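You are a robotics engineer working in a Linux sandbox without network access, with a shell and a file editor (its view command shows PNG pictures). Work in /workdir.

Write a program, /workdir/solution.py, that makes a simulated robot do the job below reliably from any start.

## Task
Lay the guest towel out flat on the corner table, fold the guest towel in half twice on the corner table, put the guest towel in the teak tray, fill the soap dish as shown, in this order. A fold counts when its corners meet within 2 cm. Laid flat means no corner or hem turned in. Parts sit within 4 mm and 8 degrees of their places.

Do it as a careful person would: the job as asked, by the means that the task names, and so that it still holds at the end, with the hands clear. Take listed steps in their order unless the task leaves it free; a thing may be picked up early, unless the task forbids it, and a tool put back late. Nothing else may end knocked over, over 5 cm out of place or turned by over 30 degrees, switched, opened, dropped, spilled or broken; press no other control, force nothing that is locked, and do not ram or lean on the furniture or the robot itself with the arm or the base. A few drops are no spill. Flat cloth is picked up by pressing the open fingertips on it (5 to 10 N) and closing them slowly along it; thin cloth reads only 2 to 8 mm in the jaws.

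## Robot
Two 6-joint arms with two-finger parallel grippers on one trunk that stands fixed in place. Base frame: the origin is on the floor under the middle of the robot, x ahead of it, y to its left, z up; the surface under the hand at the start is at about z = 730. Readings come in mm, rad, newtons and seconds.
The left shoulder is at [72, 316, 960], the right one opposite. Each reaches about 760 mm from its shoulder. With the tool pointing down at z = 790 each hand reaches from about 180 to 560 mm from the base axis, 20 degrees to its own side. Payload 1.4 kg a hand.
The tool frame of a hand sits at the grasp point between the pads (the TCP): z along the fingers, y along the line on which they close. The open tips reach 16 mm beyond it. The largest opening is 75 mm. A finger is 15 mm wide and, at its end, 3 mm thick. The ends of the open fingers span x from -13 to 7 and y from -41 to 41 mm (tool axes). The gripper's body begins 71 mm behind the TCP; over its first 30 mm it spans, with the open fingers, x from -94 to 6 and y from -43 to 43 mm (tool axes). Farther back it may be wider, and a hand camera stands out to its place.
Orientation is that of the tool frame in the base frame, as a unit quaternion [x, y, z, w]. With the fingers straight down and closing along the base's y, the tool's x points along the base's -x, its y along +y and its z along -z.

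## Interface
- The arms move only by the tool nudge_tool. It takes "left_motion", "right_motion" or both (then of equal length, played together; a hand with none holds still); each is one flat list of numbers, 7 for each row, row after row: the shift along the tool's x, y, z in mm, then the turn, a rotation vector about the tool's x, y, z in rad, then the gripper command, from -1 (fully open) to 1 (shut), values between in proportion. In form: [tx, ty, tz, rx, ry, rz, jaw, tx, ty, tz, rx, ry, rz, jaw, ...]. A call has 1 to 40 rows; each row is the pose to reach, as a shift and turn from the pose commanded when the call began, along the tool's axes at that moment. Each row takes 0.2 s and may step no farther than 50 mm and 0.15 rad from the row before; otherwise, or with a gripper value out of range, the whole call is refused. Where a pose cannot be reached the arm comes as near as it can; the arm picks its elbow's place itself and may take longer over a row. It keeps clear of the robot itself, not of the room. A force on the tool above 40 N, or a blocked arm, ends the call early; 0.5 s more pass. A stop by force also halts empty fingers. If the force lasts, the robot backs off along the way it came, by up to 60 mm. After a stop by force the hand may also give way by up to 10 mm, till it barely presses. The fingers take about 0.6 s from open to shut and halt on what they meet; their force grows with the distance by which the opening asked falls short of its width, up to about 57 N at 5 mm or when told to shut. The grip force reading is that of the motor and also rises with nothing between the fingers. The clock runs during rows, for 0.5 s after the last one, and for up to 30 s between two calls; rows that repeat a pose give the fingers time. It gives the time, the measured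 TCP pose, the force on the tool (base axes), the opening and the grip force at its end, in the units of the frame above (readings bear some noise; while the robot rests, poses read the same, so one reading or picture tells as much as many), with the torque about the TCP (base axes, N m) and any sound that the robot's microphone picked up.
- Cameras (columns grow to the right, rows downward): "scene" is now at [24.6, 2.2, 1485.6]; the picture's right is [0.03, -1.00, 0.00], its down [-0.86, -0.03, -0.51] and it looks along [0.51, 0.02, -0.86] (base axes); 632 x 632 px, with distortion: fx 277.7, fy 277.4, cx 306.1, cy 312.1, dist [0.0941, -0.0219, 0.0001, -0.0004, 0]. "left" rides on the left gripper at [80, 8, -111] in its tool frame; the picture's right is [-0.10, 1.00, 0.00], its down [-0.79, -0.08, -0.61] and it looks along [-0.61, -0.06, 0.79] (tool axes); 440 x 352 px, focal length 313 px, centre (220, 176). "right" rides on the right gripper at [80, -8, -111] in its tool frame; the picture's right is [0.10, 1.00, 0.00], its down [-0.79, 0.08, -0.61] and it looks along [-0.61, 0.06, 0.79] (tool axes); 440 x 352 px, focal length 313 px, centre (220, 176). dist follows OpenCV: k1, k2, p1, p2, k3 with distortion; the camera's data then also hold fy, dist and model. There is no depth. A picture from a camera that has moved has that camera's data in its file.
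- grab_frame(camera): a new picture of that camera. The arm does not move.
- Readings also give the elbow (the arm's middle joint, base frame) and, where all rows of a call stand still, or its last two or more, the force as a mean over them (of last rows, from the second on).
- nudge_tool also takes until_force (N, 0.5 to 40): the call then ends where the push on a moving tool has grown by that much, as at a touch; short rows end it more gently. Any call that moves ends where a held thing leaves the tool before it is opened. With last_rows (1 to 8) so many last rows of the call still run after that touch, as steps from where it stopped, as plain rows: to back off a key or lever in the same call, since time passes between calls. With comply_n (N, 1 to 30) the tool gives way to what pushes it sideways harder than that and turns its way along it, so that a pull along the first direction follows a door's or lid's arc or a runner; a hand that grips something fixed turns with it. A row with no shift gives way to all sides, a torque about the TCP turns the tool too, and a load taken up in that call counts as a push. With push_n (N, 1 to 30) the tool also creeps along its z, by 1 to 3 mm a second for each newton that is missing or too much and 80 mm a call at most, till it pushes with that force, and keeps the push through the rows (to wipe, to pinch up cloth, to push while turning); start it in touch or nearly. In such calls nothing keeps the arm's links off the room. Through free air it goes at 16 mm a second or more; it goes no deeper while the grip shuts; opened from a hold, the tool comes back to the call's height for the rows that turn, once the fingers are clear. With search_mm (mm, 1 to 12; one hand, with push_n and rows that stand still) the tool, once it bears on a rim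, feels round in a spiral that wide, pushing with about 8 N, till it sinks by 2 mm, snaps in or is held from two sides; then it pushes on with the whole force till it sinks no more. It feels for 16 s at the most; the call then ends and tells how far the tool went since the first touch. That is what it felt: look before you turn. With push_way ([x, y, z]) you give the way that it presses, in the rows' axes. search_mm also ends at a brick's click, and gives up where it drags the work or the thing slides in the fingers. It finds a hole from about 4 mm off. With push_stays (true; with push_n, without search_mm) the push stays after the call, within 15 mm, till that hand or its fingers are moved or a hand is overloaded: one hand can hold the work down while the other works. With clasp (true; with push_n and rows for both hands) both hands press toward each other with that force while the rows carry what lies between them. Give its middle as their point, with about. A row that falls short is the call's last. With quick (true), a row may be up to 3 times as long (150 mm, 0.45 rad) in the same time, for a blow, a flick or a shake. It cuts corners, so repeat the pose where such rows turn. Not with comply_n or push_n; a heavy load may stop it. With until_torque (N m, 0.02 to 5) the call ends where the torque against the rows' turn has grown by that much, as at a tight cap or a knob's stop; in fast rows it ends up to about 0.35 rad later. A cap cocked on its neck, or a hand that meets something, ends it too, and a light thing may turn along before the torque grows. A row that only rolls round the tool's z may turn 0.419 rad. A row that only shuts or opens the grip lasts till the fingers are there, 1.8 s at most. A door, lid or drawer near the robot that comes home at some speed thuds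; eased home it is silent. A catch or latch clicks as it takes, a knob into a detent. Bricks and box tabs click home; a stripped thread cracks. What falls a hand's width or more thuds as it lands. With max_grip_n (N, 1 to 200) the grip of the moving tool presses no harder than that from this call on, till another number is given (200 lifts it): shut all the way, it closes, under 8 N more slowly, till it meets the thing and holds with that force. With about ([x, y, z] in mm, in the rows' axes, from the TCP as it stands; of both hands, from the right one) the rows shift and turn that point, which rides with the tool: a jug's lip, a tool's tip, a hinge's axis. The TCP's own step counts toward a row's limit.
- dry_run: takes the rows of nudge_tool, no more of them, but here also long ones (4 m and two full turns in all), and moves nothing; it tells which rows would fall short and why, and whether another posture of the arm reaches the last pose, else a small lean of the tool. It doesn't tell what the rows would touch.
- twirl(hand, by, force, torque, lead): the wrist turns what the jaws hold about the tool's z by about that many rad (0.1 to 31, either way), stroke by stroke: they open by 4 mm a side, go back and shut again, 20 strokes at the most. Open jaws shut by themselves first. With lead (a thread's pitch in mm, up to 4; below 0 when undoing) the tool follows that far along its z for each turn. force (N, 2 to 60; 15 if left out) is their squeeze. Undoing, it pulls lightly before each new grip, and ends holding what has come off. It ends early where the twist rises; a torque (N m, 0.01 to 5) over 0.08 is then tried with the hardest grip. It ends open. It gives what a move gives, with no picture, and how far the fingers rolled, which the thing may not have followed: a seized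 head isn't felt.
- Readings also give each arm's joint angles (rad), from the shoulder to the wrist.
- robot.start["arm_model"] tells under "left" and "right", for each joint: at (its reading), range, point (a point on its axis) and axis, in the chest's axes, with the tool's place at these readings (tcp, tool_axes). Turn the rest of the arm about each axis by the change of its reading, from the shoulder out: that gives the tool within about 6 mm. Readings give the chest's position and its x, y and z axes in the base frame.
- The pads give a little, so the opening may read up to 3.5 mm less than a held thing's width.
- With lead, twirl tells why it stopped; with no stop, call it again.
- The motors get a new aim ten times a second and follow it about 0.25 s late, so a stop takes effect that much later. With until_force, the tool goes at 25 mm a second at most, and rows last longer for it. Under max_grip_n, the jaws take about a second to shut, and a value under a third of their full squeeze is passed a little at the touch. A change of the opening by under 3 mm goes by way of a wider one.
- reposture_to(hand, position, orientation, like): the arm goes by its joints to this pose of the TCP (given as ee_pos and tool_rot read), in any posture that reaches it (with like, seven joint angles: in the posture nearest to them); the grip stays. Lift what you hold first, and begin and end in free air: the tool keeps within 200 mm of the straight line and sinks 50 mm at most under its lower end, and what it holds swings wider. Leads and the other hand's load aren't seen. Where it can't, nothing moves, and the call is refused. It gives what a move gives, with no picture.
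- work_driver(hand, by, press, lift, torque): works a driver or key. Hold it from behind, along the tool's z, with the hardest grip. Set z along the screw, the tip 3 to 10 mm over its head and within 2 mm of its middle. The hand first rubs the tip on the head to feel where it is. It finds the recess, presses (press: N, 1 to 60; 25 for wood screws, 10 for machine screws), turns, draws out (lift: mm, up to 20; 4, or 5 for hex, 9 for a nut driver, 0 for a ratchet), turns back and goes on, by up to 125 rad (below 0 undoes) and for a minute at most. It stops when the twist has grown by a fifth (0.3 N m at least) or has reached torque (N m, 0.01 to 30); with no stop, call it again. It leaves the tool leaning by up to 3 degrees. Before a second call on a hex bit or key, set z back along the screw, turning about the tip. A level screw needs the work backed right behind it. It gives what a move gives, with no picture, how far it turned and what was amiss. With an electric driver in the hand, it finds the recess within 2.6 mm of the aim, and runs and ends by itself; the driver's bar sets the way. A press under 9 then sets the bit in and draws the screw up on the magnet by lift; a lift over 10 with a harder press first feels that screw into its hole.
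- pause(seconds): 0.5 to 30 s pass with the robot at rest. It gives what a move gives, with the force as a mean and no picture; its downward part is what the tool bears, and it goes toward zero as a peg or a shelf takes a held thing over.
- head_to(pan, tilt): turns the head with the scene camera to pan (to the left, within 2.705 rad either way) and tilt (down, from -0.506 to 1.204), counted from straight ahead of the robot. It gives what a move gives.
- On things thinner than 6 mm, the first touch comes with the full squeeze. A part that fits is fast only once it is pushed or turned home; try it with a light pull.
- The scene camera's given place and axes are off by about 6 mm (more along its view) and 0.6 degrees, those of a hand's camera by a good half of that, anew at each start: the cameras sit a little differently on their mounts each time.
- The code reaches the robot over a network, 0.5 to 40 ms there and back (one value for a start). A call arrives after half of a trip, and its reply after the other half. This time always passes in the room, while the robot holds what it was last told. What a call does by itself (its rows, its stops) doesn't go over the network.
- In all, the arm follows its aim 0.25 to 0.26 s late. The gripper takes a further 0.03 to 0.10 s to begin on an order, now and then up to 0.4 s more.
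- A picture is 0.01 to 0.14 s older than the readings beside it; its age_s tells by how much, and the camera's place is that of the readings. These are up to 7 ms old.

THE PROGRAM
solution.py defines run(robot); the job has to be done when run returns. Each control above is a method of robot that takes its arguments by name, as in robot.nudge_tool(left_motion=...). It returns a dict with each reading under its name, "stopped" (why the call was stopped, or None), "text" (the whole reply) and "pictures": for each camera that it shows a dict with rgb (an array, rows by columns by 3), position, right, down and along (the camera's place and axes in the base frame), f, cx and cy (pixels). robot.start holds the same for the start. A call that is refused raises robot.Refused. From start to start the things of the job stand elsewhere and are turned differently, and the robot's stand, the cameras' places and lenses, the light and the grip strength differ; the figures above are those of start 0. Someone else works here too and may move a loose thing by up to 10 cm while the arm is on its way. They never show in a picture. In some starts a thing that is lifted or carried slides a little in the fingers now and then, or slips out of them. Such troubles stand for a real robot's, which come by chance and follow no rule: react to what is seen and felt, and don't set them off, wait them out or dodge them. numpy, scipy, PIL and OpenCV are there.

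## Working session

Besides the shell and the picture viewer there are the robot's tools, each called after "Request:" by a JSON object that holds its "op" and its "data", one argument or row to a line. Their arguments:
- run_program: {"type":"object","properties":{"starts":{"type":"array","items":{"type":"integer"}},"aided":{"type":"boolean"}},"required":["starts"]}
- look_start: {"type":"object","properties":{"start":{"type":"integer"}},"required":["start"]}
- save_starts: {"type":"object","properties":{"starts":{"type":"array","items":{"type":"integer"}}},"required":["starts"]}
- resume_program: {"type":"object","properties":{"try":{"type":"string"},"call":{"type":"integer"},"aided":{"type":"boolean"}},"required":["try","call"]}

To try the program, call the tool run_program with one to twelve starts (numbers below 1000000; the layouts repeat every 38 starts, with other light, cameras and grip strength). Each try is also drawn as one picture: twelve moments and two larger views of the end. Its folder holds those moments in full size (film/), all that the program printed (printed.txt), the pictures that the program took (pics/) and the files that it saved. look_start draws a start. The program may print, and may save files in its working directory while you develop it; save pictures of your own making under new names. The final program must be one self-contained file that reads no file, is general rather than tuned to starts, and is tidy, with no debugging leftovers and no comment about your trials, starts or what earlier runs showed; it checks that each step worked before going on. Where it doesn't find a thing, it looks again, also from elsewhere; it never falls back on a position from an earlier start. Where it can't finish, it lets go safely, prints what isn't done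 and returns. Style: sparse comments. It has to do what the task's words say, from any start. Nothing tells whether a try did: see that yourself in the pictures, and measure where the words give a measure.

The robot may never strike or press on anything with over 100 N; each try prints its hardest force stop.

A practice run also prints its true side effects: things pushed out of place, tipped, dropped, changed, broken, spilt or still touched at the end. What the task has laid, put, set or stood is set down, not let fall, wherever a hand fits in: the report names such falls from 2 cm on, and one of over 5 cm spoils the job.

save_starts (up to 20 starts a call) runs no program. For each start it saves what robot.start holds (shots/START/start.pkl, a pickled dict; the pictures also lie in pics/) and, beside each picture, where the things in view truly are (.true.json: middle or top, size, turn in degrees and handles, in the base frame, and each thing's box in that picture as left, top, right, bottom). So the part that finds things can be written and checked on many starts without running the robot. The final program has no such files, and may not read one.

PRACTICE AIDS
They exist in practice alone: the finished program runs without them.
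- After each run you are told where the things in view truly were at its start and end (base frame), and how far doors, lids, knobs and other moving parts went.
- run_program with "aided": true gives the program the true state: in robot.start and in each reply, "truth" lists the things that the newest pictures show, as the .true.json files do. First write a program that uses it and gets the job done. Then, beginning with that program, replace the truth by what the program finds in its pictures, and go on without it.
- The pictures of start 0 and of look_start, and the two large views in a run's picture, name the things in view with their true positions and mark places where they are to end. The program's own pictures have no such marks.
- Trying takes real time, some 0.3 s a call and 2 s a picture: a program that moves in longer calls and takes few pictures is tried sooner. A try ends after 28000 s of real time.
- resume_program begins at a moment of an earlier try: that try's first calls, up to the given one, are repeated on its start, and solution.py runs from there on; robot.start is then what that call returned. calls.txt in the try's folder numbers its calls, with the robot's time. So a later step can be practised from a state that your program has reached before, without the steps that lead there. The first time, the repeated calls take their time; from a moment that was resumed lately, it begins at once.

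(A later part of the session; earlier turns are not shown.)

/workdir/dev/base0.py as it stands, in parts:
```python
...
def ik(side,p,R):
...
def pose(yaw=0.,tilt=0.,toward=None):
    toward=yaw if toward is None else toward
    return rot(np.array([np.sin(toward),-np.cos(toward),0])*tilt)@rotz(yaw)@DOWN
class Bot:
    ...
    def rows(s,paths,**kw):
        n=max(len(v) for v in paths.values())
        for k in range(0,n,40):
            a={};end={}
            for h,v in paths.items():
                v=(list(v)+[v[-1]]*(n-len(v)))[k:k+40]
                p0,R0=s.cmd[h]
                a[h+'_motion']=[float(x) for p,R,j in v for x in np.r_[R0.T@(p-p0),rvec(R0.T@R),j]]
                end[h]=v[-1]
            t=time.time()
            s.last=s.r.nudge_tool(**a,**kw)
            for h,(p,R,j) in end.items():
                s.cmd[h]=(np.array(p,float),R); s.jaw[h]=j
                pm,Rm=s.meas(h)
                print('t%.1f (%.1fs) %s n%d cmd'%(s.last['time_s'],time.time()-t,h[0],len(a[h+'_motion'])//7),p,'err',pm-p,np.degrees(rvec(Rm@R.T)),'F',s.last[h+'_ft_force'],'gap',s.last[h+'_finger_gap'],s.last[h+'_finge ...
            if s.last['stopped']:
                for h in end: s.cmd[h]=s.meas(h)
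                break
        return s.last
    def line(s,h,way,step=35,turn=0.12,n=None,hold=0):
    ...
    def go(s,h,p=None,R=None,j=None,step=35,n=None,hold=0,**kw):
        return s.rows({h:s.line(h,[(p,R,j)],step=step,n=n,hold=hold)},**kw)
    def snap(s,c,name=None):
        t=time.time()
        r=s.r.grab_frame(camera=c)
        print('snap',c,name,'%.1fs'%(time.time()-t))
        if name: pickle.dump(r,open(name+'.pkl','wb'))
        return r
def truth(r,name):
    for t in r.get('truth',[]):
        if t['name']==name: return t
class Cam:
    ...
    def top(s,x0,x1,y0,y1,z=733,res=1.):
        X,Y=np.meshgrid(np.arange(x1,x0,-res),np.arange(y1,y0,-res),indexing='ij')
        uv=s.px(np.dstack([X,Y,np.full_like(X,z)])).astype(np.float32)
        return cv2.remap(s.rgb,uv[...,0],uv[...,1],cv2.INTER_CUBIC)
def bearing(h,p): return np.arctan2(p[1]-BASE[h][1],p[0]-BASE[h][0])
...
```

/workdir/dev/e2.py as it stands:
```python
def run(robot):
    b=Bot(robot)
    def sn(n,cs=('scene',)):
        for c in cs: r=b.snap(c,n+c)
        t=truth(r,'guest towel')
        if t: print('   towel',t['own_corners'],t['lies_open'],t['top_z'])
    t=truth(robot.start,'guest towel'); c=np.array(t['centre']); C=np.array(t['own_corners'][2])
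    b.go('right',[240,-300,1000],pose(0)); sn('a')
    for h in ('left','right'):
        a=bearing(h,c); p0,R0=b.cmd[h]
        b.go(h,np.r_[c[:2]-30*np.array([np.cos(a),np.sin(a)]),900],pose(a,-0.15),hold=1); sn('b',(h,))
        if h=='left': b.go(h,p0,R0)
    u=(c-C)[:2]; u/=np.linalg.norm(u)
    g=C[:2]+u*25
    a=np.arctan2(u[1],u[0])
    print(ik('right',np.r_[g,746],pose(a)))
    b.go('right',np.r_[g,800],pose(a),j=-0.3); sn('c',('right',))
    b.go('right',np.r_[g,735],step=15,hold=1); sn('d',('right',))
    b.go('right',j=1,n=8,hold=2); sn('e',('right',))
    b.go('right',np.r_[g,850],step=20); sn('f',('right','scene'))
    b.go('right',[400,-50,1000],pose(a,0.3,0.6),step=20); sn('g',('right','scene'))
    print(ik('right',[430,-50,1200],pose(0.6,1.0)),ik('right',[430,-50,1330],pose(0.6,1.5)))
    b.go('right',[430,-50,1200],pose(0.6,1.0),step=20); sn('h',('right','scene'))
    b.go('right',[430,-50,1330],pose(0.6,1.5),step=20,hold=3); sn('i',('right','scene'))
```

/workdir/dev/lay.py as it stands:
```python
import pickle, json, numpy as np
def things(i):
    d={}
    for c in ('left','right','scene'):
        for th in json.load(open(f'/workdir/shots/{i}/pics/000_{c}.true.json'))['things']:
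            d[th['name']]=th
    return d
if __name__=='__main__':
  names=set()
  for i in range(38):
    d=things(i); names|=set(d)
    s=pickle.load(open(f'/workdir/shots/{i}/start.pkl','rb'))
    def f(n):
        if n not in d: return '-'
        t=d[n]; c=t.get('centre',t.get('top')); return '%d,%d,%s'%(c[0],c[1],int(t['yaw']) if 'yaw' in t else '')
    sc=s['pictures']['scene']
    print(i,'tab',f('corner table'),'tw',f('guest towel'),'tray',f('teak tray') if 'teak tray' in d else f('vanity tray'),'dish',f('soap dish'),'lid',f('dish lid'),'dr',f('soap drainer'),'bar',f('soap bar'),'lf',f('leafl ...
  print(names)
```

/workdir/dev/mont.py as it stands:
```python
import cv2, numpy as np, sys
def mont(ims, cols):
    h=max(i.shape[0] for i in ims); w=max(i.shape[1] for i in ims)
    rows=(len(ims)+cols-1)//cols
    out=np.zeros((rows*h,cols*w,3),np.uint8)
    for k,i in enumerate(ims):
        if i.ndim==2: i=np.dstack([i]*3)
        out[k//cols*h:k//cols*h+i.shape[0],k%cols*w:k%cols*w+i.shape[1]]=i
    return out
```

Request:
{"op": "run_program", "data": {
  "starts": [34],
  "aided": true
}}

```text
start 34: the program ran to its end; ended at 28 s after 25 calls; force stops 0; side effects: none; picture: runs/004_start34/film.png
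truly, at the start (base frame, mm): guest towel middle [436.0, -17.0, 753.0], its own corners [[451.0, 87.0, 733.0], [400.0, -69.0, 733.0], [441.0, -190.0, 733.0], [502.0, 99.0, 733.0]], 24% lying open; corner table top [495.0, -70.0, 730.0], turned -90.0 degrees; vanity tray top [392.0, -337.0, 736.0], turned -100.0 degrees; soap drainer middle [304.0, 397.0, 741.0], turned -28.0 degrees; soap bar middle [379.0, 198.0, 740.0], turned -130.0 degrees; dish lid middle [531.0, 355.0, 756.0], turned -98.0 degrees; teak tray middle [392.0, -337.0, 744.0], turned -100.0 degrees; soap dish middle [432.0, 320.0, 738.0], turned -90.0 degrees
truly, at the end (base frame, mm): guest towel middle [436.0, -17.0, 753.0], its own corners [[451.0, 87.0, 733.0], [400.0, -69.0, 733.0], [439.0, -190.0, 733.0], [502.0, 99.0, 733.0]], 24% lying open; vanity tray top [392.0, -337.0, 736.0], turned -100.0 degrees; soap drainer middle [304.0, 397.0, 741.0], turned -28.0 degrees; soap bar middle [379.0, 198.0, 740.0], turned -130.0 degrees; dish lid middle [531.0, 355.0, 756.0], turned -98.0 degrees; soap dish middle [432.0, 320.0, 738.0], turned -90.0 degrees
0
t9.0 (2.7s) l n16 cmd [235.4 498.4 974.5] err [-66.8  46.7   0.7] [-0.4 -0.9  4.9] F [-0.9, -5.1, -2.0] gap 75.0 0.1  []
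t11.3 (2.3s) r n11 cmd [412. -35. 900.] err [-19.5 -35.7  11.9] [ 0.5 -1.3 -4.9] F [-10.6, -5.8, -2.2] gap 75.0 0.1  []
snap right bright 0.7s
   towel [[451.0, 87.0, 733.0], [400.0, -69.0, 733.0], [441.0, -190.0, 733.0], [502.0, 99.0, 733.0]] 0.24 818.0
(array([ 0.4,  0.8,  1.6,  0.7,  0. , -1.2]), np.float64(400.0035886818772))
t13.7 (2.2s) r n9 cmd [ 440.3 -165.   800. ] err [-31.3 -35.5   9.4] [ 0.  -1.  -4.4] F [2.2, 1.5, -0.7] gap 49.0 0.0  []
snap right cright 0.8s
   towel [[451.0, 87.0, 733.0], [400.0, -69.0, 733.0], [441.0, -190.0, 733.0], [502.0, 99.0, 733.0]] 0.24 818.0
t15.4 (2.2s) r n6 cmd [ 440.3 -165.   735. ] err [-30.4 -34.3  13. ] [ 0.4 -1.4 -4.5] F [-0.4, 0.1, 0.5] gap 49.0 0.0  []
snap right dright 1.2s
   towel [[451.0, 87.0, 733.0], [400.0, -69.0, 733.0], [441.0, -190.0, 732.0], [502.0, 99.0, 733.0]] 0.24 818.0
t18.1 (4.7s) r n10 cmd [ 440.3 -165.   735. ] err [-31.4 -34.3  11.2] [ 0.7 -1.4 -4.7] F [0.9, 0.2, 0.4] gap 0.0 42.7  []
snap right eright 0.7s
   towel [[451.0, 87.0, 733.0], [400.0, -69.0, 733.0], [439.0, -190.0, 733.0], [502.0, 99.0, 733.0]] 0.24 818.0
t19.8 (1.5s) r n6 cmd [ 440.3 -165.   850. ] err [-33.7 -35.6  10.1] [ 0.4 -0.9 -4.4] F [-1.2, -0.4, -1.3] gap 0.0 42.9  []
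snap right fright 0.7s
snap scene fscene 1.0s
   towel [[451.0, 87.0, 733.0], [400.0, -69.0, 733.0], [439.0, -190.0, 733.0], [502.0, 99.0, 733.0]] 0.24 818.0
t22.4 (2.6s) r n10 cmd [ 400.  -50. 1000.] err [-26.9 -35.    7.7] [ 0.3 -0.7 -4.4] F [-3.0, -3.4, -3.5] gap 0.0 43.2  []
snap right gright 1.2s
snap scene gscene 1.0s
   towel [[451.0, 87.0, 733.0], [400.0, -69.0, 733.0], [439.0, -190.0, 733.0], [502.0, 99.0, 733.0]] 0.24 818.0
(array([ 0.6,  0.2,  1. ,  0.9,  0. , -0. ]), np.float64(476.5453271036472)) (array([ 0.6,  0. ,  1.1,  0.6,  0. , -0. ]), np.float64(470.9031344036841))
t25.2 (2.1s) r n11 cmd [ 430.  -50. 1200.] err [-29.8 -35.3  11.4] [ 0.1 -0.6 -4.2] F [0.2, -0.5, -1.8] gap 0.0 43.2  []
snap right hright 0.7s
snap scene hscene 1.3s
   towel [[451.0, 87.0, 733.0], [400.0, -69.0, 733.0], [439.0, -190.0, 733.0], [502.0, 99.0, 733.0]] 0.24 818.0
t27.7 (2.0s) r n10 cmd [ 430.  -50. 1330.] err [-33.7 -37.2  10.2] [ 0.3 -0.9 -4.8] F [0.7, -0.7, -1.2] gap 0.0 43.4  []
snap right iright 0.6s
snap scene iscene 1.1s
   towel [[451.0, 87.0, 733.0], [400.0, -69.0, 733.0], [439.0, -190.0, 733.0], [502.0, 99.0, 733.0]] 0.24 818.0
```

```bash
cd /workdir; head -8 runs/004_start34/printed.txt
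```

```text
t1.8 (1.7s) r n6 cmd [ 240. -300. 1000.] err [ 3.9 -2.3  2.3] [-0.3 -0.1  0.1] F [2.4, 1.0, 0.8] gap 75.0 0.1  []
snap scene ascene 1.3s
   towel [[451.0, 87.0, 733.0], [400.0, -69.0, 733.0], [441.0, -190.0, 733.0], [502.0, 99.0, 733.0]] 0.24 818.0
t5.3 (3.6s) l n17 cmd [413.1   2.3 900. ] err [-24.3  64.7  12.8] [-0.4 -1.4  5.2] F [-2.1, 2.8, -1.2] gap 75.0 0.0  []
snap left bleft 0.8s
   towel [[451.0, 87.0, 733.0], [400.0, -69.0, 733.0], [441.0, -190.0, 733.0], [502.0, 99.0, 733.0]] 0.24 818.0
t9.0 (2.7s) l n16 cmd [235.4 498.4 974.5] err [-66.8  46.7   0.7] [-0.4 -0.9  4.9] F [-0.9, -5.1, -2.0] gap 75.0 0.1  []
t11.3 (2.3s) r n11 cmd [412. -35. 900.] err [-19.5 -35.7  11.9] [ 0.5 -1.3 -4.9] F [-10.6, -5.8, -2.2] gap 75.0 0.1  []
```

```bash
cd /workdir && python3 - <<'E'
s=open('dev/base0.py').read()
s=s.replace("""            if s.last['stopped']:
""","""            odd=[l for l in s.last['text'].split('\\n') if not l.startswith(('time_s','left_','right_','chest','head','left joints allow','right joints allow','hardest','stops so'))]
            if odd: print('  !!',odd)
            if s.last['stopped'] or 'short' in s.last['text']:
""").replace("""        print('snap',c,name,'%.1fs'%(time.time()-t))
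""","").replace(",list(s.last.get('pictures',{}))","")
open('dev/base0.py','w').write(s)
s=open('dev/e2.py').read()
s=s.replace("    for h in ('left','right'):\n        a=bear","""    for x in (440,460,470,480,490,500):
        p0,R0=b.cmd['right']; p=np.array([x,-300,800.])
        print(x,ik('right',p,R0),robot.dry_run(right_motion=list(R0.T@(p-p0))+[0,0,0,-1])['text'])
    for h in ('left','right'):\n        a=bear""").replace("c[:2]-30*","c[:2]-70*").replace("pose(a,-0.15)","pose(a,0)")
open('dev/e2.py','w').write(s)
E
cat dev/base0.py dev/e2.py > solution.py
```

```text
(no output)
```

Request:
{"op": "run_program", "data": {
  "starts": [34],
  "aided": true
}}

```text
start 34: the program ran to its end; ended at 30 s after 31 calls; force stops 0; side effects: guest towel is still touched; picture: runs/005_start34/film.png
truly, at the start (base frame, mm): guest towel middle [436.0, -17.0, 753.0], its own corners [[451.0, 87.0, 733.0], [400.0, -69.0, 733.0], [441.0, -190.0, 733.0], [502.0, 99.0, 733.0]], 24% lying open; corner table top [495.0, -70.0, 730.0], turned -90.0 degrees; vanity tray top [392.0, -337.0, 736.0], turned -100.0 degrees; soap drainer middle [304.0, 397.0, 741.0], turned -28.0 degrees; soap bar middle [379.0, 198.0, 740.0], turned -130.0 degrees; dish lid middle [531.0, 355.0, 756.0], turned -98.0 degrees; teak tray middle [392.0, -337.0, 744.0], turned -100.0 degrees; soap dish middle [432.0, 320.0, 738.0], turned -90.0 degrees
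truly, at the end (base frame, mm): guest towel middle [451.0, -30.0, 1085.0], its own corners [[441.0, 10.0, 811.0], [428.0, 53.0, 1111.0], [441.0, -36.0, 1285.0], [404.0, -68.0, 902.0]], 9% lying open; corner table top [495.0, -70.0, 730.0], turned -90.0 degrees; vanity tray top [392.0, -337.0, 736.0], turned -100.0 degrees; soap drainer middle [304.0, 397.0, 741.0], turned -28.0 degrees; soap bar middle [379.0, 198.0, 740.0], turned -130.0 degrees; dish lid middle [531.0, 355.0, 756.0], turned -98.0 degrees; soap dish middle [432.0, 320.0, 738.0], turned -90.0 degrees
each
500 (array([0. , 1. , 1.1, 1.1, 0. , 0. ]), np.float64(470.8971119045009)) every row is in reach
t5.5 (3.4s) l n16 cmd [382.5  28.1 900. ] err [-2.2  1.3  4.5] [-0.3 -0.4  0.1] F [0.2, 1.1, -0.4] gap 75.0 0.0 
   towel [[451.0, 87.0, 733.0], [400.0, -69.0, 733.0], [441.0, -190.0, 733.0], [502.0, 99.0, 733.0]] 0.24 818.0
t9.0 (3.0s) l n15 cmd [235.4 498.4 974.5] err [-1.4  0.5 -1.4] [-0.1 -0.1 -0.2] F [-2.5, -4.2, -1.8] gap 75.0 0.1 
t11.6 (2.8s) r n10 cmd [380.1 -59.1 900. ] err [ 2.7 -1.6 -1.3] [-0.   0.1 -0.1] F [-6.9, -5.4, -2.0] gap 75.0 0.0 
   towel [[451.0, 87.0, 733.0], [400.0, -69.0, 733.0], [441.0, -190.0, 733.0], [502.0, 99.0, 733.0]] 0.24 818.0
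(array([ 0.4,  0.8,  1.6,  0.7,  0. , -1.2]), np.float64(400.0035886818772))
t13.7 (2.5s) r n8 cmd [ 440.3 -165.   800. ] err [0.1 1.  1.6] [ 0.  -0.3 -0. ] F [4.8, 2.4, -0.2] gap 49.0 0.1 
   towel [[451.0, 87.0, 733.0], [400.0, -69.0, 733.0], [441.0, -190.0, 733.0], [502.0, 99.0, 733.0]] 0.24 818.0
t15.4 (3.0s) r n6 cmd [ 440.3 -165.   735. ] err [ 2.1  2.1 13.6] [-0.2 -0.5 -0. ] F [-1.3, -0.4, 5.7] gap 49.0 0.1 
   towel [[451.0, 87.0, 733.0], [400.0, -69.0, 733.0], [441.0, -190.0, 733.0], [502.0, 99.0, 733.0]] 0.24 817.0
t20.6 (16.1s) r n10 cmd [ 440.3 -165.   735. ] err [ 7.9  2.3 13.6] [-0.2 -1.9  0.3] F [0.1, 0.2, 5.9] gap 4.2 56.6 
   towel [[451.0, 87.0, 733.0], [400.0, -69.0, 733.0], [448.0, -192.0, 740.0], [502.0, 99.0, 733.0]] 0.23 816.0
t22.3 (6.8s) r n6 cmd [ 440.3 -165.   850. ] err [ 1.8 -1.4 -3.8] [-0.6 -0.6  0.3] F [4.1, 2.0, -1.5] gap 4.2 55.9 
   towel [[451.0, 87.0, 733.0], [400.0, -69.0, 733.0], [442.0, -194.0, 836.0], [502.0, 99.0, 733.0]] 0.23 845.0
t24.9 (8.4s) r n10 cmd [ 400.  -50. 1000.] err [-4.8 -0.7 -7.9] [-0.8  1.6  0.6] F [1.4, 1.2, -1.4] gap 4.2 56.5 
   towel [[452.0, 86.0, 733.0], [340.0, -12.0, 747.0], [398.0, -78.0, 973.0], [510.0, 97.0, 733.0]] 0.16 991.0
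(array([ 0.6,  0.2,  1. ,  0.9,  0. , -0. ]), np.float64(476.5453271036472)) (array([ 0.6,  0. ,  1.1,  0.6,  0. , -0. ]), np.float64(470.9031344036841))
t27.6 (15.7s) r n11 cmd [ 430.  -50. 1200.] err [-3.5  0.1 -9.8] [-1.3  1.4  1.5] F [0.0, -0.3, -2.7] gap 4.2 56.0 
   towel [[502.0, 36.0, 733.0], [419.0, 29.0, 970.0], [425.0, -48.0, 1154.0], [445.0, -90.0, 758.0]] 0.11 1204.0
t30.1 (15.1s) r n10 cmd [ 430.  -50. 1330.] err [ -0.7   1.8 -10.7] [-1.6  1.6  1. ] F [-0.7, -0.1, -2.6] gap 4.2 56.4 
   towel [[441.0, 10.0, 811.0], [428.0, 53.0, 1111.0], [441.0, -36.0, 1285.0], [404.0, -68.0, 902.0]] 0.09 1344.0
```

```bash
cd /workdir; cat > dev/show.py <<'E'
import sys, pickle, glob, cv2, numpy as np
from mont import mont
# usage: show.py run cols name[:x0,y0,x1,y1[:scale]] ...
run=sorted(glob.glob('/workdir/runs/%s*'%sys.argv[1]))[0]
ims=[]
for a in sys.argv[3:]:
    p=a.split(':')
    f=glob.glob(f'{run}/{p[0]}.pkl')
    if f: im=list(pickle.load(open(f[0],'rb'))['pictures'].values())[0]['rgb'][...,::-1]
    else: im=cv2.imread((sorted(glob.glob(f'{run}/pics/{p[0]}*.png'))+sorted(glob.glob(f'{run}/{p[0]}*.png'))+sorted(glob.glob(f'{run}/{p[0]}*.jpg')))[0])
    if len(p)>1 and p[1]:
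        x0,y0,x1,y1=map(int,p[1].split(',')); im=im[y0:y1,x0:x1]
    if len(p)>2: im=cv2.resize(im,None,fx=float(p[2]),fy=float(p[2]),interpolation=cv2.INTER_CUBIC if float(p[2])>1 else cv2.INTER_AREA)
    im=im.copy(); cv2.putText(im,p[0],(3,14),0,0.5,(0,0,255),1); ims.append(im)
cv2.imwrite('/workdir/v/s.png',mont(ims,int(sys.argv[2])))
E
python3 dev/show.py 005 3 bleft bright cright dright eright fright gscene:120,60,560,412 hscene:120,60,560,412 iscene:120,40,560,392
```

```text
(no output)
```

View /workdir/v/s.png

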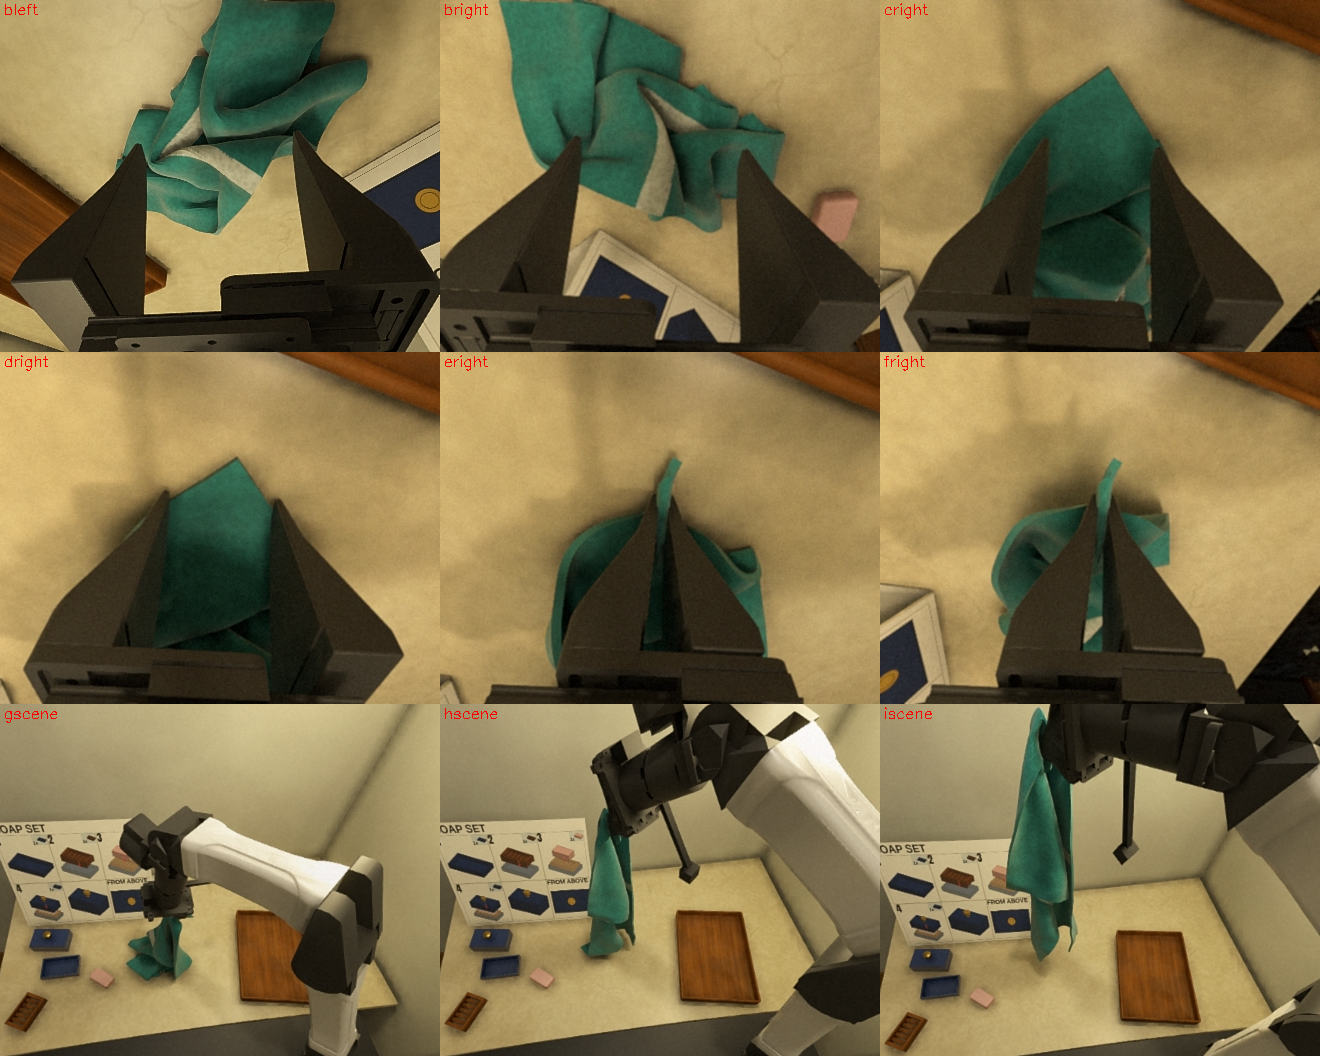

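```bash
cd /workdir/dev && cat > tops.py <<'E'
exec(open('base0.py').read())
from lay import things
from mont import mont
ims=[]
for i in range(38):
    s=pickle.load(open(f'/workdir/shots/{i}/start.pkl','rb')); c=Cam(s['pictures']['scene']); d=things(i)
    if 'corner table' in d: t=np.array(d['corner table']['top'][:2])
    elif 'soap dish' in d: t=np.array(d['soap dish']['centre'][:2])+[63,-390]
    else: t=np.array([595,130.]) if i==16 else np.array([450,-300.])
    im=c.top(t[0]-320,t[0]+320,t[1]-600,t[1]+600,730,4)[...,::-1].copy()
    cv2.putText(im,str(i),(5,20),0,0.6,(0,0,255),2); cv2.drawMarker(im,(150,80),(255,0,0),0,8)
    ims.append(im)
cv2.imwrite('../v/s.png',mont(ims,6))
E
python3 tops.py
```

```text
(no output)
```

View /workdir/v/s.png

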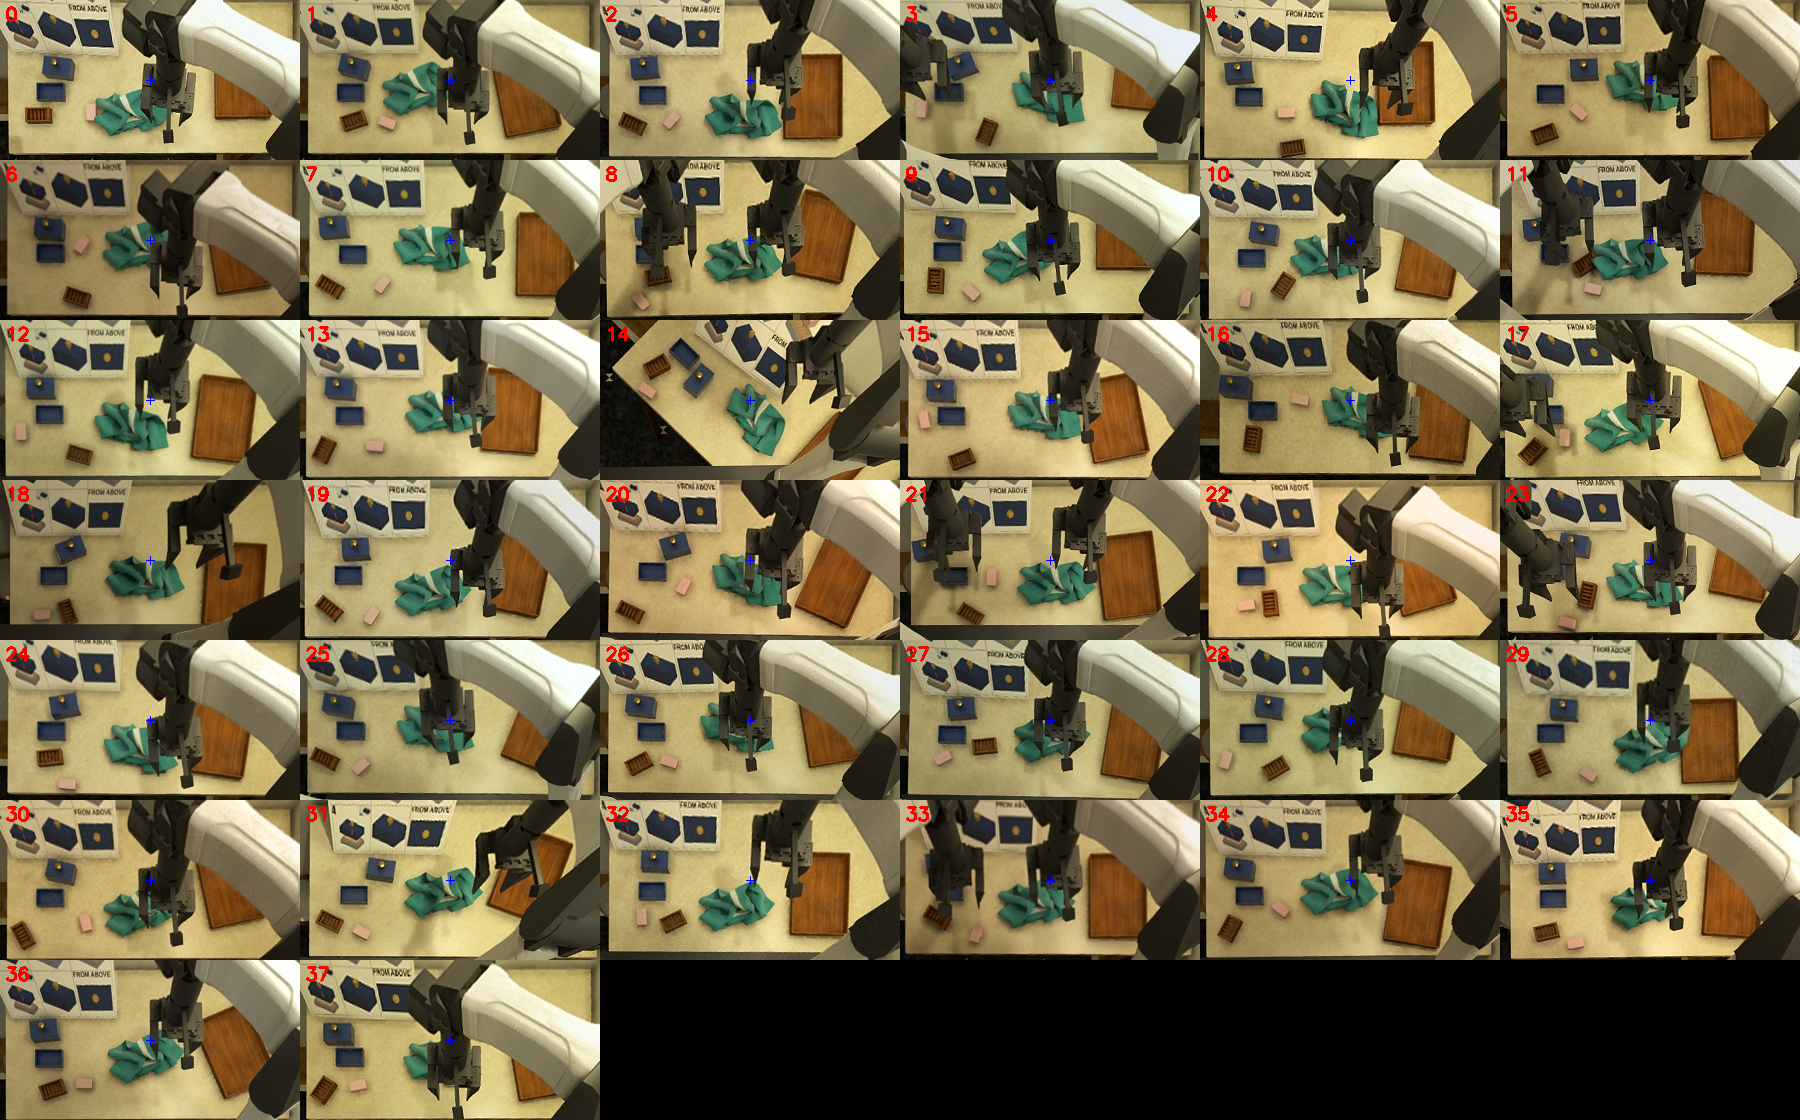

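```bash
cd /workdir && cat >> dev/base0.py <<'E'
def ok(h,p,R,m=0.06):
    q,L=ik(h,p,R)
    return L<508 and q[2]<3.05-m and abs(q[3])<1.536-m and abs(q[4])<1.3 and abs(q[5])<2.059-m and q[1]>-1.0
def grasp_pose(h,p,head,slack=0.6):
    best=None
    for k in (0,np.pi):
        for d in np.arange(-slack,slack+.01,0.1):
            for t in np.arange(-0.5,0.61,0.05):
                R=pose(head+k+d,t)
                if ok(h,np.r_[p[:2],735],R) and ok(h,np.r_[p[:2],800],R):
                    c=abs(d)+abs(t)+0.1*abs(ik(h,np.r_[p[:2],740],R)[0][5])
                    if best is None or c<best[0]: best=(c,R,head+k+d,t)
    print('grasp pose',h,p,best and np.degrees(best[2:]))
    return best[1]
def sn(b,n,cs=('scene',)):
    for c in cs: r=b.snap(c,n+c)
    t=truth(r,'guest towel')
    if t: print('   towel',n,t['own_corners'],t['lies_open'],t['top_z']); return np.array(t['own_corners'])
def radial(h,p,t): return pose(bearing(h,p),t)
E
cat > dev/e3.py <<'E'
def run(robot):
    b=Bot(robot)
    b.go('right',[400,40,1270],pose(0.75,1.3),step=25,hold=2); sn(b,'a')
    b.go('right',[400,-60,1150],pose(0.6,1.0),step=25); sn(b,'b')
    b.go('right',[400,-220,1000],pose(0.2,0.5),step=25); K=sn(b,'c')
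    b.go('left',[370,60,900],radial('left',[400,0],0)); sn(b,'d',('left',))
E
cat dev/base0.py dev/e3.py > solution.py; tail -3 runs/005_start34/calls.txt
```

```text
29 30.1 s nudge_tool
30 30.1 s grab_frame
31 30.2 s grab_frame
```

Request:
{"op": "resume_program", "data": {
  "try": "005_start34",
  "call": 31,
  "aided": true
}}

```text
start 34: the program ran to its end; ended at 40 s after 8 calls; force stops 0; side effects: guest towel is still touched; picture: runs/006_start34/film.png
truly, at the start (base frame, mm): guest towel middle [436.0, -17.0, 753.0], its own corners [[451.0, 87.0, 733.0], [400.0, -69.0, 733.0], [441.0, -190.0, 733.0], [502.0, 99.0, 733.0]], 24% lying open; corner table top [495.0, -70.0, 730.0], turned -90.0 degrees; vanity tray top [392.0, -337.0, 736.0], turned -100.0 degrees; soap drainer middle [304.0, 397.0, 741.0], turned -28.0 degrees; soap bar middle [379.0, 198.0, 740.0], turned -130.0 degrees; dish lid middle [531.0, 355.0, 756.0], turned -98.0 degrees; teak tray middle [392.0, -337.0, 744.0], turned -100.0 degrees; soap dish middle [432.0, 320.0, 738.0], turned -90.0 degrees
truly, at the end (base frame, mm): guest towel middle [456.0, -123.0, 803.0], its own corners [[435.0, 118.0, 733.0], [462.0, -133.0, 782.0], [393.0, -212.0, 978.0], [402.0, -133.0, 733.0]], 28% lying open; corner table top [495.0, -70.0, 730.0], turned -90.0 degrees; vanity tray top [392.0, -337.0, 736.0], turned -100.0 degrees; soap drainer middle [304.0, 397.0, 741.0], turned -28.0 degrees; soap bar middle [379.0, 198.0, 740.0], turned -130.0 degrees; dish lid middle [531.0, 355.0, 756.0], turned -98.0 degrees; teak tray middle [392.0, -337.0, 744.0], turned -100.0 degrees; soap dish middle [432.0, 320.0, 738.0], turned -90.0 degrees; leaflet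 middle [691.0, 225.0, 863.0], turned -92.0 degrees
t32.1 (4.9s) r n7 cmd [ 400.   40. 1270.] err [ 3.2 -2.3  4.4] [ 0.5 -1.1 -0.8] F [0.0, -0.8, -3.1] gap 4.2 55.7 
   towel a [[423.0, 102.0, 760.0], [373.0, 133.0, 1064.0], [412.0, 46.0, 1237.0], [384.0, -4.0, 853.0]] 0.1 1295.0
t34.0 (5.6s) r n7 cmd [ 400.  -60. 1150.] err [5.1 5.1 6.3] [ 0.8 -0.8  0.1] F [2.8, 3.7, 3.1] gap 4.2 56.7 
   towel b [[434.0, 119.0, 733.0], [380.0, 42.0, 942.0], [405.0, -52.0, 1120.0], [383.0, -94.0, 735.0]] 0.14 1171.0
t36.4 (7.2s) r n9 cmd [ 400. -220. 1000.] err [6.6 8.8 7.1] [ 1.6 -1.6  0.5] F [0.8, 0.1, 0.6] gap 4.2 55.8 
   towel c [[435.0, 118.0, 733.0], [456.0, -139.0, 779.0], [393.0, -212.0, 978.0], [402.0, -133.0, 733.0]] 0.29 1015.0
t39.8 (10.4s) l n14 cmd [370.  60. 900.] err [2.6 0.  3.4] [-0.1 -0.1  0.3] F [1.9, -2.4, 0.5] gap 75.0 0.1 
   towel d [[435.0, 118.0, 733.0], [462.0, -133.0, 782.0], [393.0, -212.0, 978.0], [402.0, -133.0, 733.0]] 0.28 1015.0
```

```bash
cd /workdir; python3 dev/show.py 006 2 ascene:120,60,560,412 bscene:120,60,560,412 cscene:120,60,560,412 dleft
```

```text
(no output)
```

View /workdir/v/s.png

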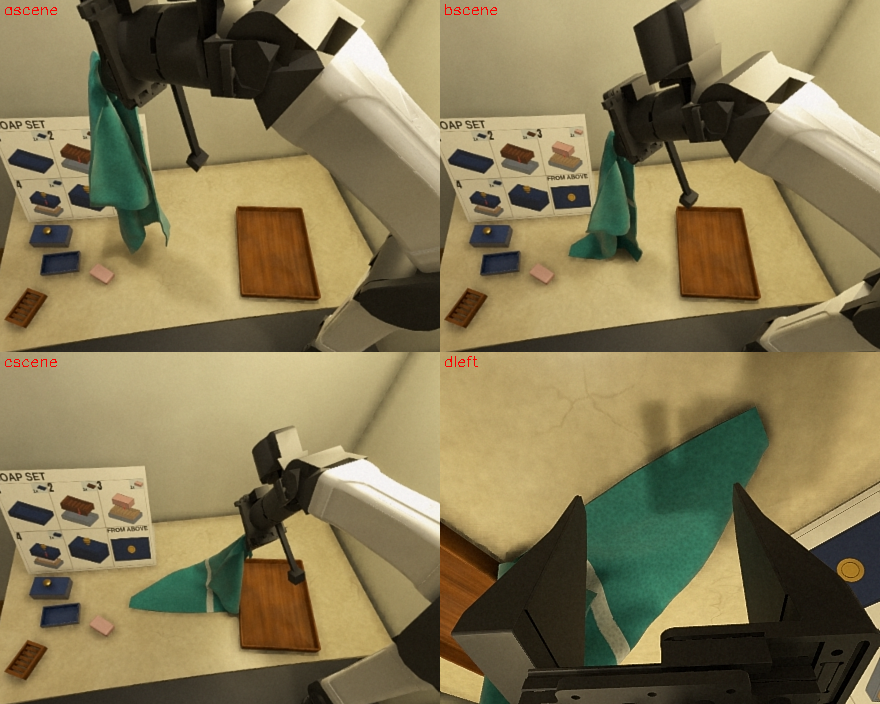

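```bash
cd /workdir && cat >> dev/base0.py <<'E'
def pinch(b,h,g,R,j=-0.3,depth=735,tag=None):
    b.go(h,np.r_[g,790],R,j=j)
    b.go(h,np.r_[g,depth],step=15,hold=1)
    if tag: sn(b,tag+'0',(h,))
    b.go(h,j=1,n=6,hold=1)
    if tag: sn(b,tag+'1',(h,))
def both(b,L,R,step=25,hold=0,n=None,**kw):
    n=n or max(len(b.line('left',[L],step=step)),len(b.line('right',[R],step=step)))
    for h,w in (('left',L),('right',R)):
        if not all(ok(h,p,r,0.02) for p,r,j in b.line(h,[w],n=n)): print('  ?? reach',h,ik(h,*b.line(h,[w],n=n)[-1][:2]))
    return b.rows({'left':b.line('left',[L],n=n,hold=hold),'right':b.line('right',[R],n=n,hold=hold)},**kw)
E
cat > dev/e4.py <<'E'
def run(robot):
    b=Bot(robot)
    g=np.array([440,92.]); R=pose(-1.57)
    pinch(b,'left',g,R,tag='p')
    both(b,([440,92,850],None,None),(None,None,None))
    both(b,([380,260,1040],pose(-1.0,0.3),None),([380,-260,1040],pose(1.0,0.3),None),hold=2); sn(b,'a')
    both(b,([480,200,1020],pose(-1.0,0.3),None),([480,-320,1020],pose(1.0,0.3),None),hold=2); sn(b,'b')
    both(b,([440,200,930],pose(-1.0,0.2),None),([440,-320,930],pose(1.0,0.2),None)); sn(b,'c')
    both(b,([300,200,800],pose(-1.0,0.),None),([300,-320,800],pose(1.0,0.),None)); sn(b,'d')
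E
cat dev/base0.py dev/e4.py > solution.py; tail -1 runs/006_start34/calls.txt
```

```text
39 39.8 s grab_frame
```

Request:
{"op": "resume_program", "data": {
  "try": "006_start34",
  "call": 39,
  "aided": true
}}

```text
start 34: the program ran to its end; ended at 66 s after 14 calls; force stops 0; side effects: guest towel is still touched; picture: runs/007_start34/film.png
truly, at the start (base frame, mm): guest towel middle [436.0, -17.0, 753.0], its own corners [[451.0, 87.0, 733.0], [400.0, -69.0, 733.0], [441.0, -190.0, 733.0], [502.0, 99.0, 733.0]], 24% lying open; corner table top [495.0, -70.0, 730.0], turned -90.0 degrees; vanity tray top [392.0, -337.0, 736.0], turned -100.0 degrees; soap drainer middle [304.0, 397.0, 741.0], turned -28.0 degrees; soap bar middle [379.0, 198.0, 740.0], turned -130.0 degrees; dish lid middle [531.0, 355.0, 756.0], turned -98.0 degrees; teak tray middle [392.0, -337.0, 744.0], turned -100.0 degrees; soap dish middle [432.0, 320.0, 738.0], turned -90.0 degrees
truly, at the end (base frame, mm): guest towel middle [343.0, -60.0, 749.0], its own corners [[281.0, 213.0, 786.0], [420.0, -204.0, 733.0], [284.0, -335.0, 783.0], [481.0, 72.0, 737.0]], 43% lying open; corner table top [495.0, -70.0, 730.0], turned -90.0 degrees; vanity tray top [392.0, -337.0, 736.0], turned -100.0 degrees; soap drainer middle [304.0, 397.0, 741.0], turned -28.0 degrees; teak tray middle [392.0, -337.0, 744.0], turned -100.0 degrees; soap dish middle [432.0, 320.0, 738.0], turned -90.0 degrees; leaflet middle [691.0, 225.0, 863.0], turned -92.0 degrees
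t41.9 (6.1s) l n8 cmd [440.  92. 790.] err [-1.  -1.2 -0.7] [ 0.1  0.2 -0.4] F [-1.9, 1.7, 1.2] gap 49.0 0.0 
t43.5 (7.6s) l n5 cmd [440.  92. 735.] err [ 3.  -2.  14.1] [-0.2 -1.  -0.2] F [-1.5, 1.0, 7.0] gap 49.0 0.1 
   towel p0 [[437.0, 119.0, 733.0], [462.0, -134.0, 782.0], [393.0, -212.0, 977.0], [402.0, -133.0, 733.0]] 0.28 1015.0
t55.6 (60.9s) l n7 cmd [440.  92. 735.] err [11.9 -3.6 14.6] [-0.3 -3.2 -0.1] F [1.3, 0.4, 6.1] gap 6.4 12.5 
   towel p1 [[444.0, 113.0, 740.0], [464.0, -133.0, 781.0], [393.0, -212.0, 977.0], [402.0, -133.0, 733.0]] 0.27 1014.0
t57.1 (8.4s) l n5 cmd [440.  92. 850.] err [ 0.7  0.7 -5.8] [ 0.5  0.  -0.1] F [1.6, -0.9, -1.0] gap 5.6 8.4 
t57.1 (8.4s) r n5 cmd [ 406.7 -211.4 1007.1] err [-0.2 -0.1 -0.5] [-0.   0.1  0. ] F [-0.5, 0.5, 0.6] gap 4.2 56.1 
t60.3 (15.5s) l n13 cmd [ 380.  260. 1040.] err [-0.4 -2.6 -3.4] [-0.   0.4 -0.4] F [1.3, -0.9, -0.8] gap 5.6 8.8 
t60.3 (15.5s) r n13 cmd [ 380. -260. 1040.] err [-1.2  1.7 -0.7] [ 0.3  0.4 -2.3] F [-2.0, 0.6, -1.4] gap 4.2 56.4 
   towel a [[361.0, 267.0, 1020.0], [358.0, -149.0, 810.0], [365.0, -272.0, 1016.0], [361.0, 132.0, 786.0]] 0.23 1044.0
  ?? reach right (array([-0.1,  0.6,  0.9,  1.5,  0.3, -1. ]), np.float64(491.9476728700045))
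t62.2 (8.9s) l n7 cmd [ 480.  200. 1020.] err [-1.5 -2.3 -3.7] [-0.5  0.  -0.3] F [-2.0, 0.5, -1.6] gap 5.6 8.6 
t62.2 (8.9s) r n7 cmd [ 480. -320. 1020.] err [-5.9 -0.8 -1.1] [ 0.1  0.3 -2.2] F [-3.4, 1.4, -1.9] gap 4.2 56.2 
   towel b [[460.0, 208.0, 1000.0], [433.0, -209.0, 793.0], [460.0, -333.0, 995.0], [456.0, 72.0, 767.0]] 0.24 1023.0
t63.5 (6.9s) l n4 cmd [440. 200. 930.] err [ 1.1 -2.6 -5.7] [-0.4  0.7 -0.6] F [6.2, -1.1, 1.5] gap 5.6 8.1 
t63.5 (6.9s) r n4 cmd [ 440. -320.  930.] err [-1.9  1.  -4.3] [ 0.4  0.4 -2. ] F [4.1, -0.4, 0.9] gap 4.2 55.8 
   towel c [[422.0, 209.0, 909.0], [415.0, -210.0, 735.0], [423.0, -335.0, 904.0], [481.0, 72.0, 738.0]] 0.24 929.0
t65.7 (10.1s) l n8 cmd [300. 200. 800.] err [ 0.8 -1.4 -1.3] [-0.3  0.  -0.3] F [1.3, -0.3, 0.6] gap 5.6 8.1 
t65.7 (10.1s) r n8 cmd [ 300. -320.  800.] err [-1.1  3.1 -0.3] [ 0.3 -0.1 -2.2] F [0.3, 0.1, -0.2] gap 4.2 56.3 
   towel d [[281.0, 213.0, 786.0], [420.0, -204.0, 733.0], [284.0, -335.0, 783.0], [481.0, 72.0, 737.0]] 0.43 801.0
```

```bash
cd /workdir; python3 dev/show.py 007 3 p0left p1left ascene:120,60,560,412 bscene:120,60,560,412 cscene:120,60,560,412 dscene:120,60,560,412
```

```text
(no output)
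```

View /workdir/v/s.png

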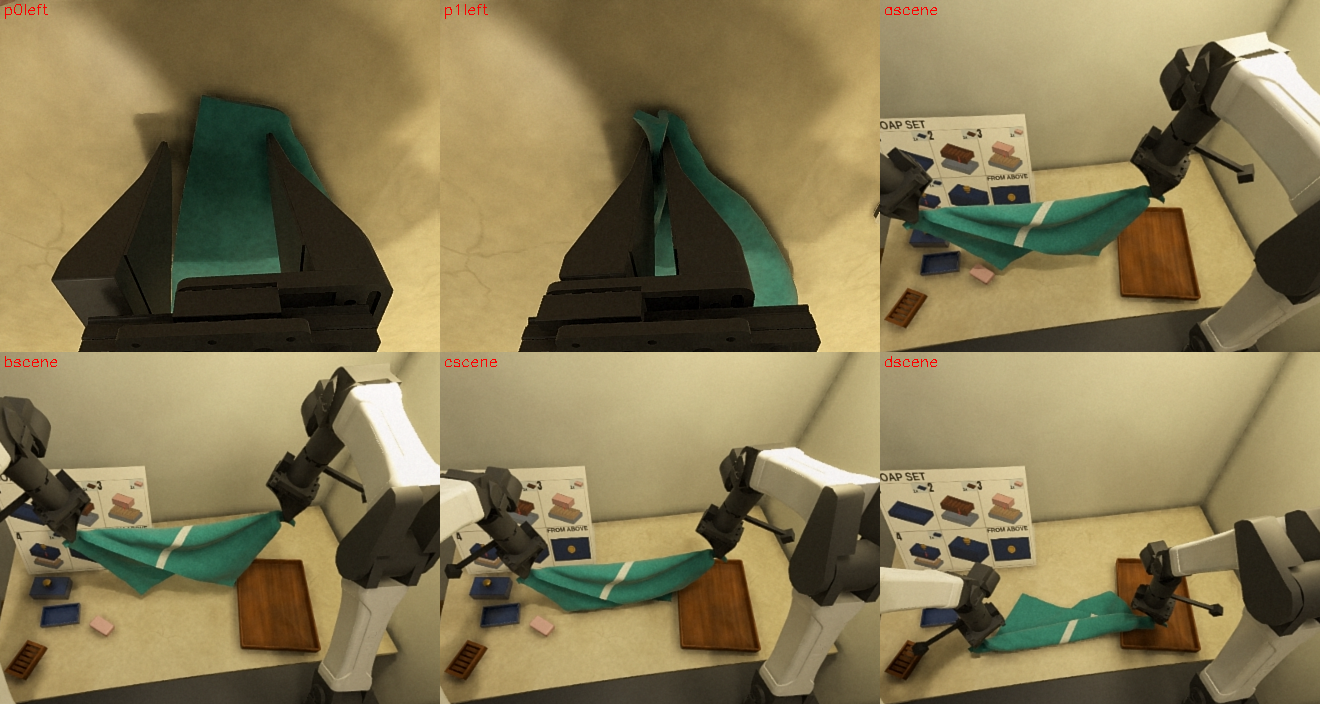

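```bash
cd /workdir && python3 - <<'E'
s=open('dev/base0.py').read()
s=s.replace("b.go(h,j=1,n=6,hold=1)","b.go(h,np.r_[g,depth+3],j=1,n=6,hold=1)")
open('dev/base0.py','w').write(s)
E
cat > dev/e5.py <<'E'
def run(robot):
    b=Bot(robot)
    b.go('left',[280,170,760]); b.go('left',[275,170,763],j=-0.6,n=3); b.go('left',[260,200,850]); K=sn(b,'a')
    D=K[3][:2]; a=np.radians(-165); g=D+30*np.array([np.cos(a),np.sin(a)])
    R=grasp_pose('left',g,a)
    b.go('left',np.r_[g,850],R)
    pinch(b,'left',g,R,j=0,tag='p')
    both(b,(np.r_[g,850],None,None),([330,-280,900],None,None))
    both(b,([400,160,1060],pose(0,0.4),None),([400,-260,1060],pose(0.5,0.4),None),hold=2); sn(b,'b')
    both(b,([400,170,1060],pose(0,0.4),None),([400,-270,1060],pose(0.5,0.4),None),hold=2); sn(b,'c')
    both(b,([400,180,1060],pose(0,0.4),None),([400,-280,1060],pose(0.5,0.4),None),hold=2); sn(b,'d',('left','right','scene'))
E
cat dev/base0.py dev/e5.py > solution.py; tail -1 runs/007_start34/calls.txt
```

```text
53 65.7 s grab_frame
```

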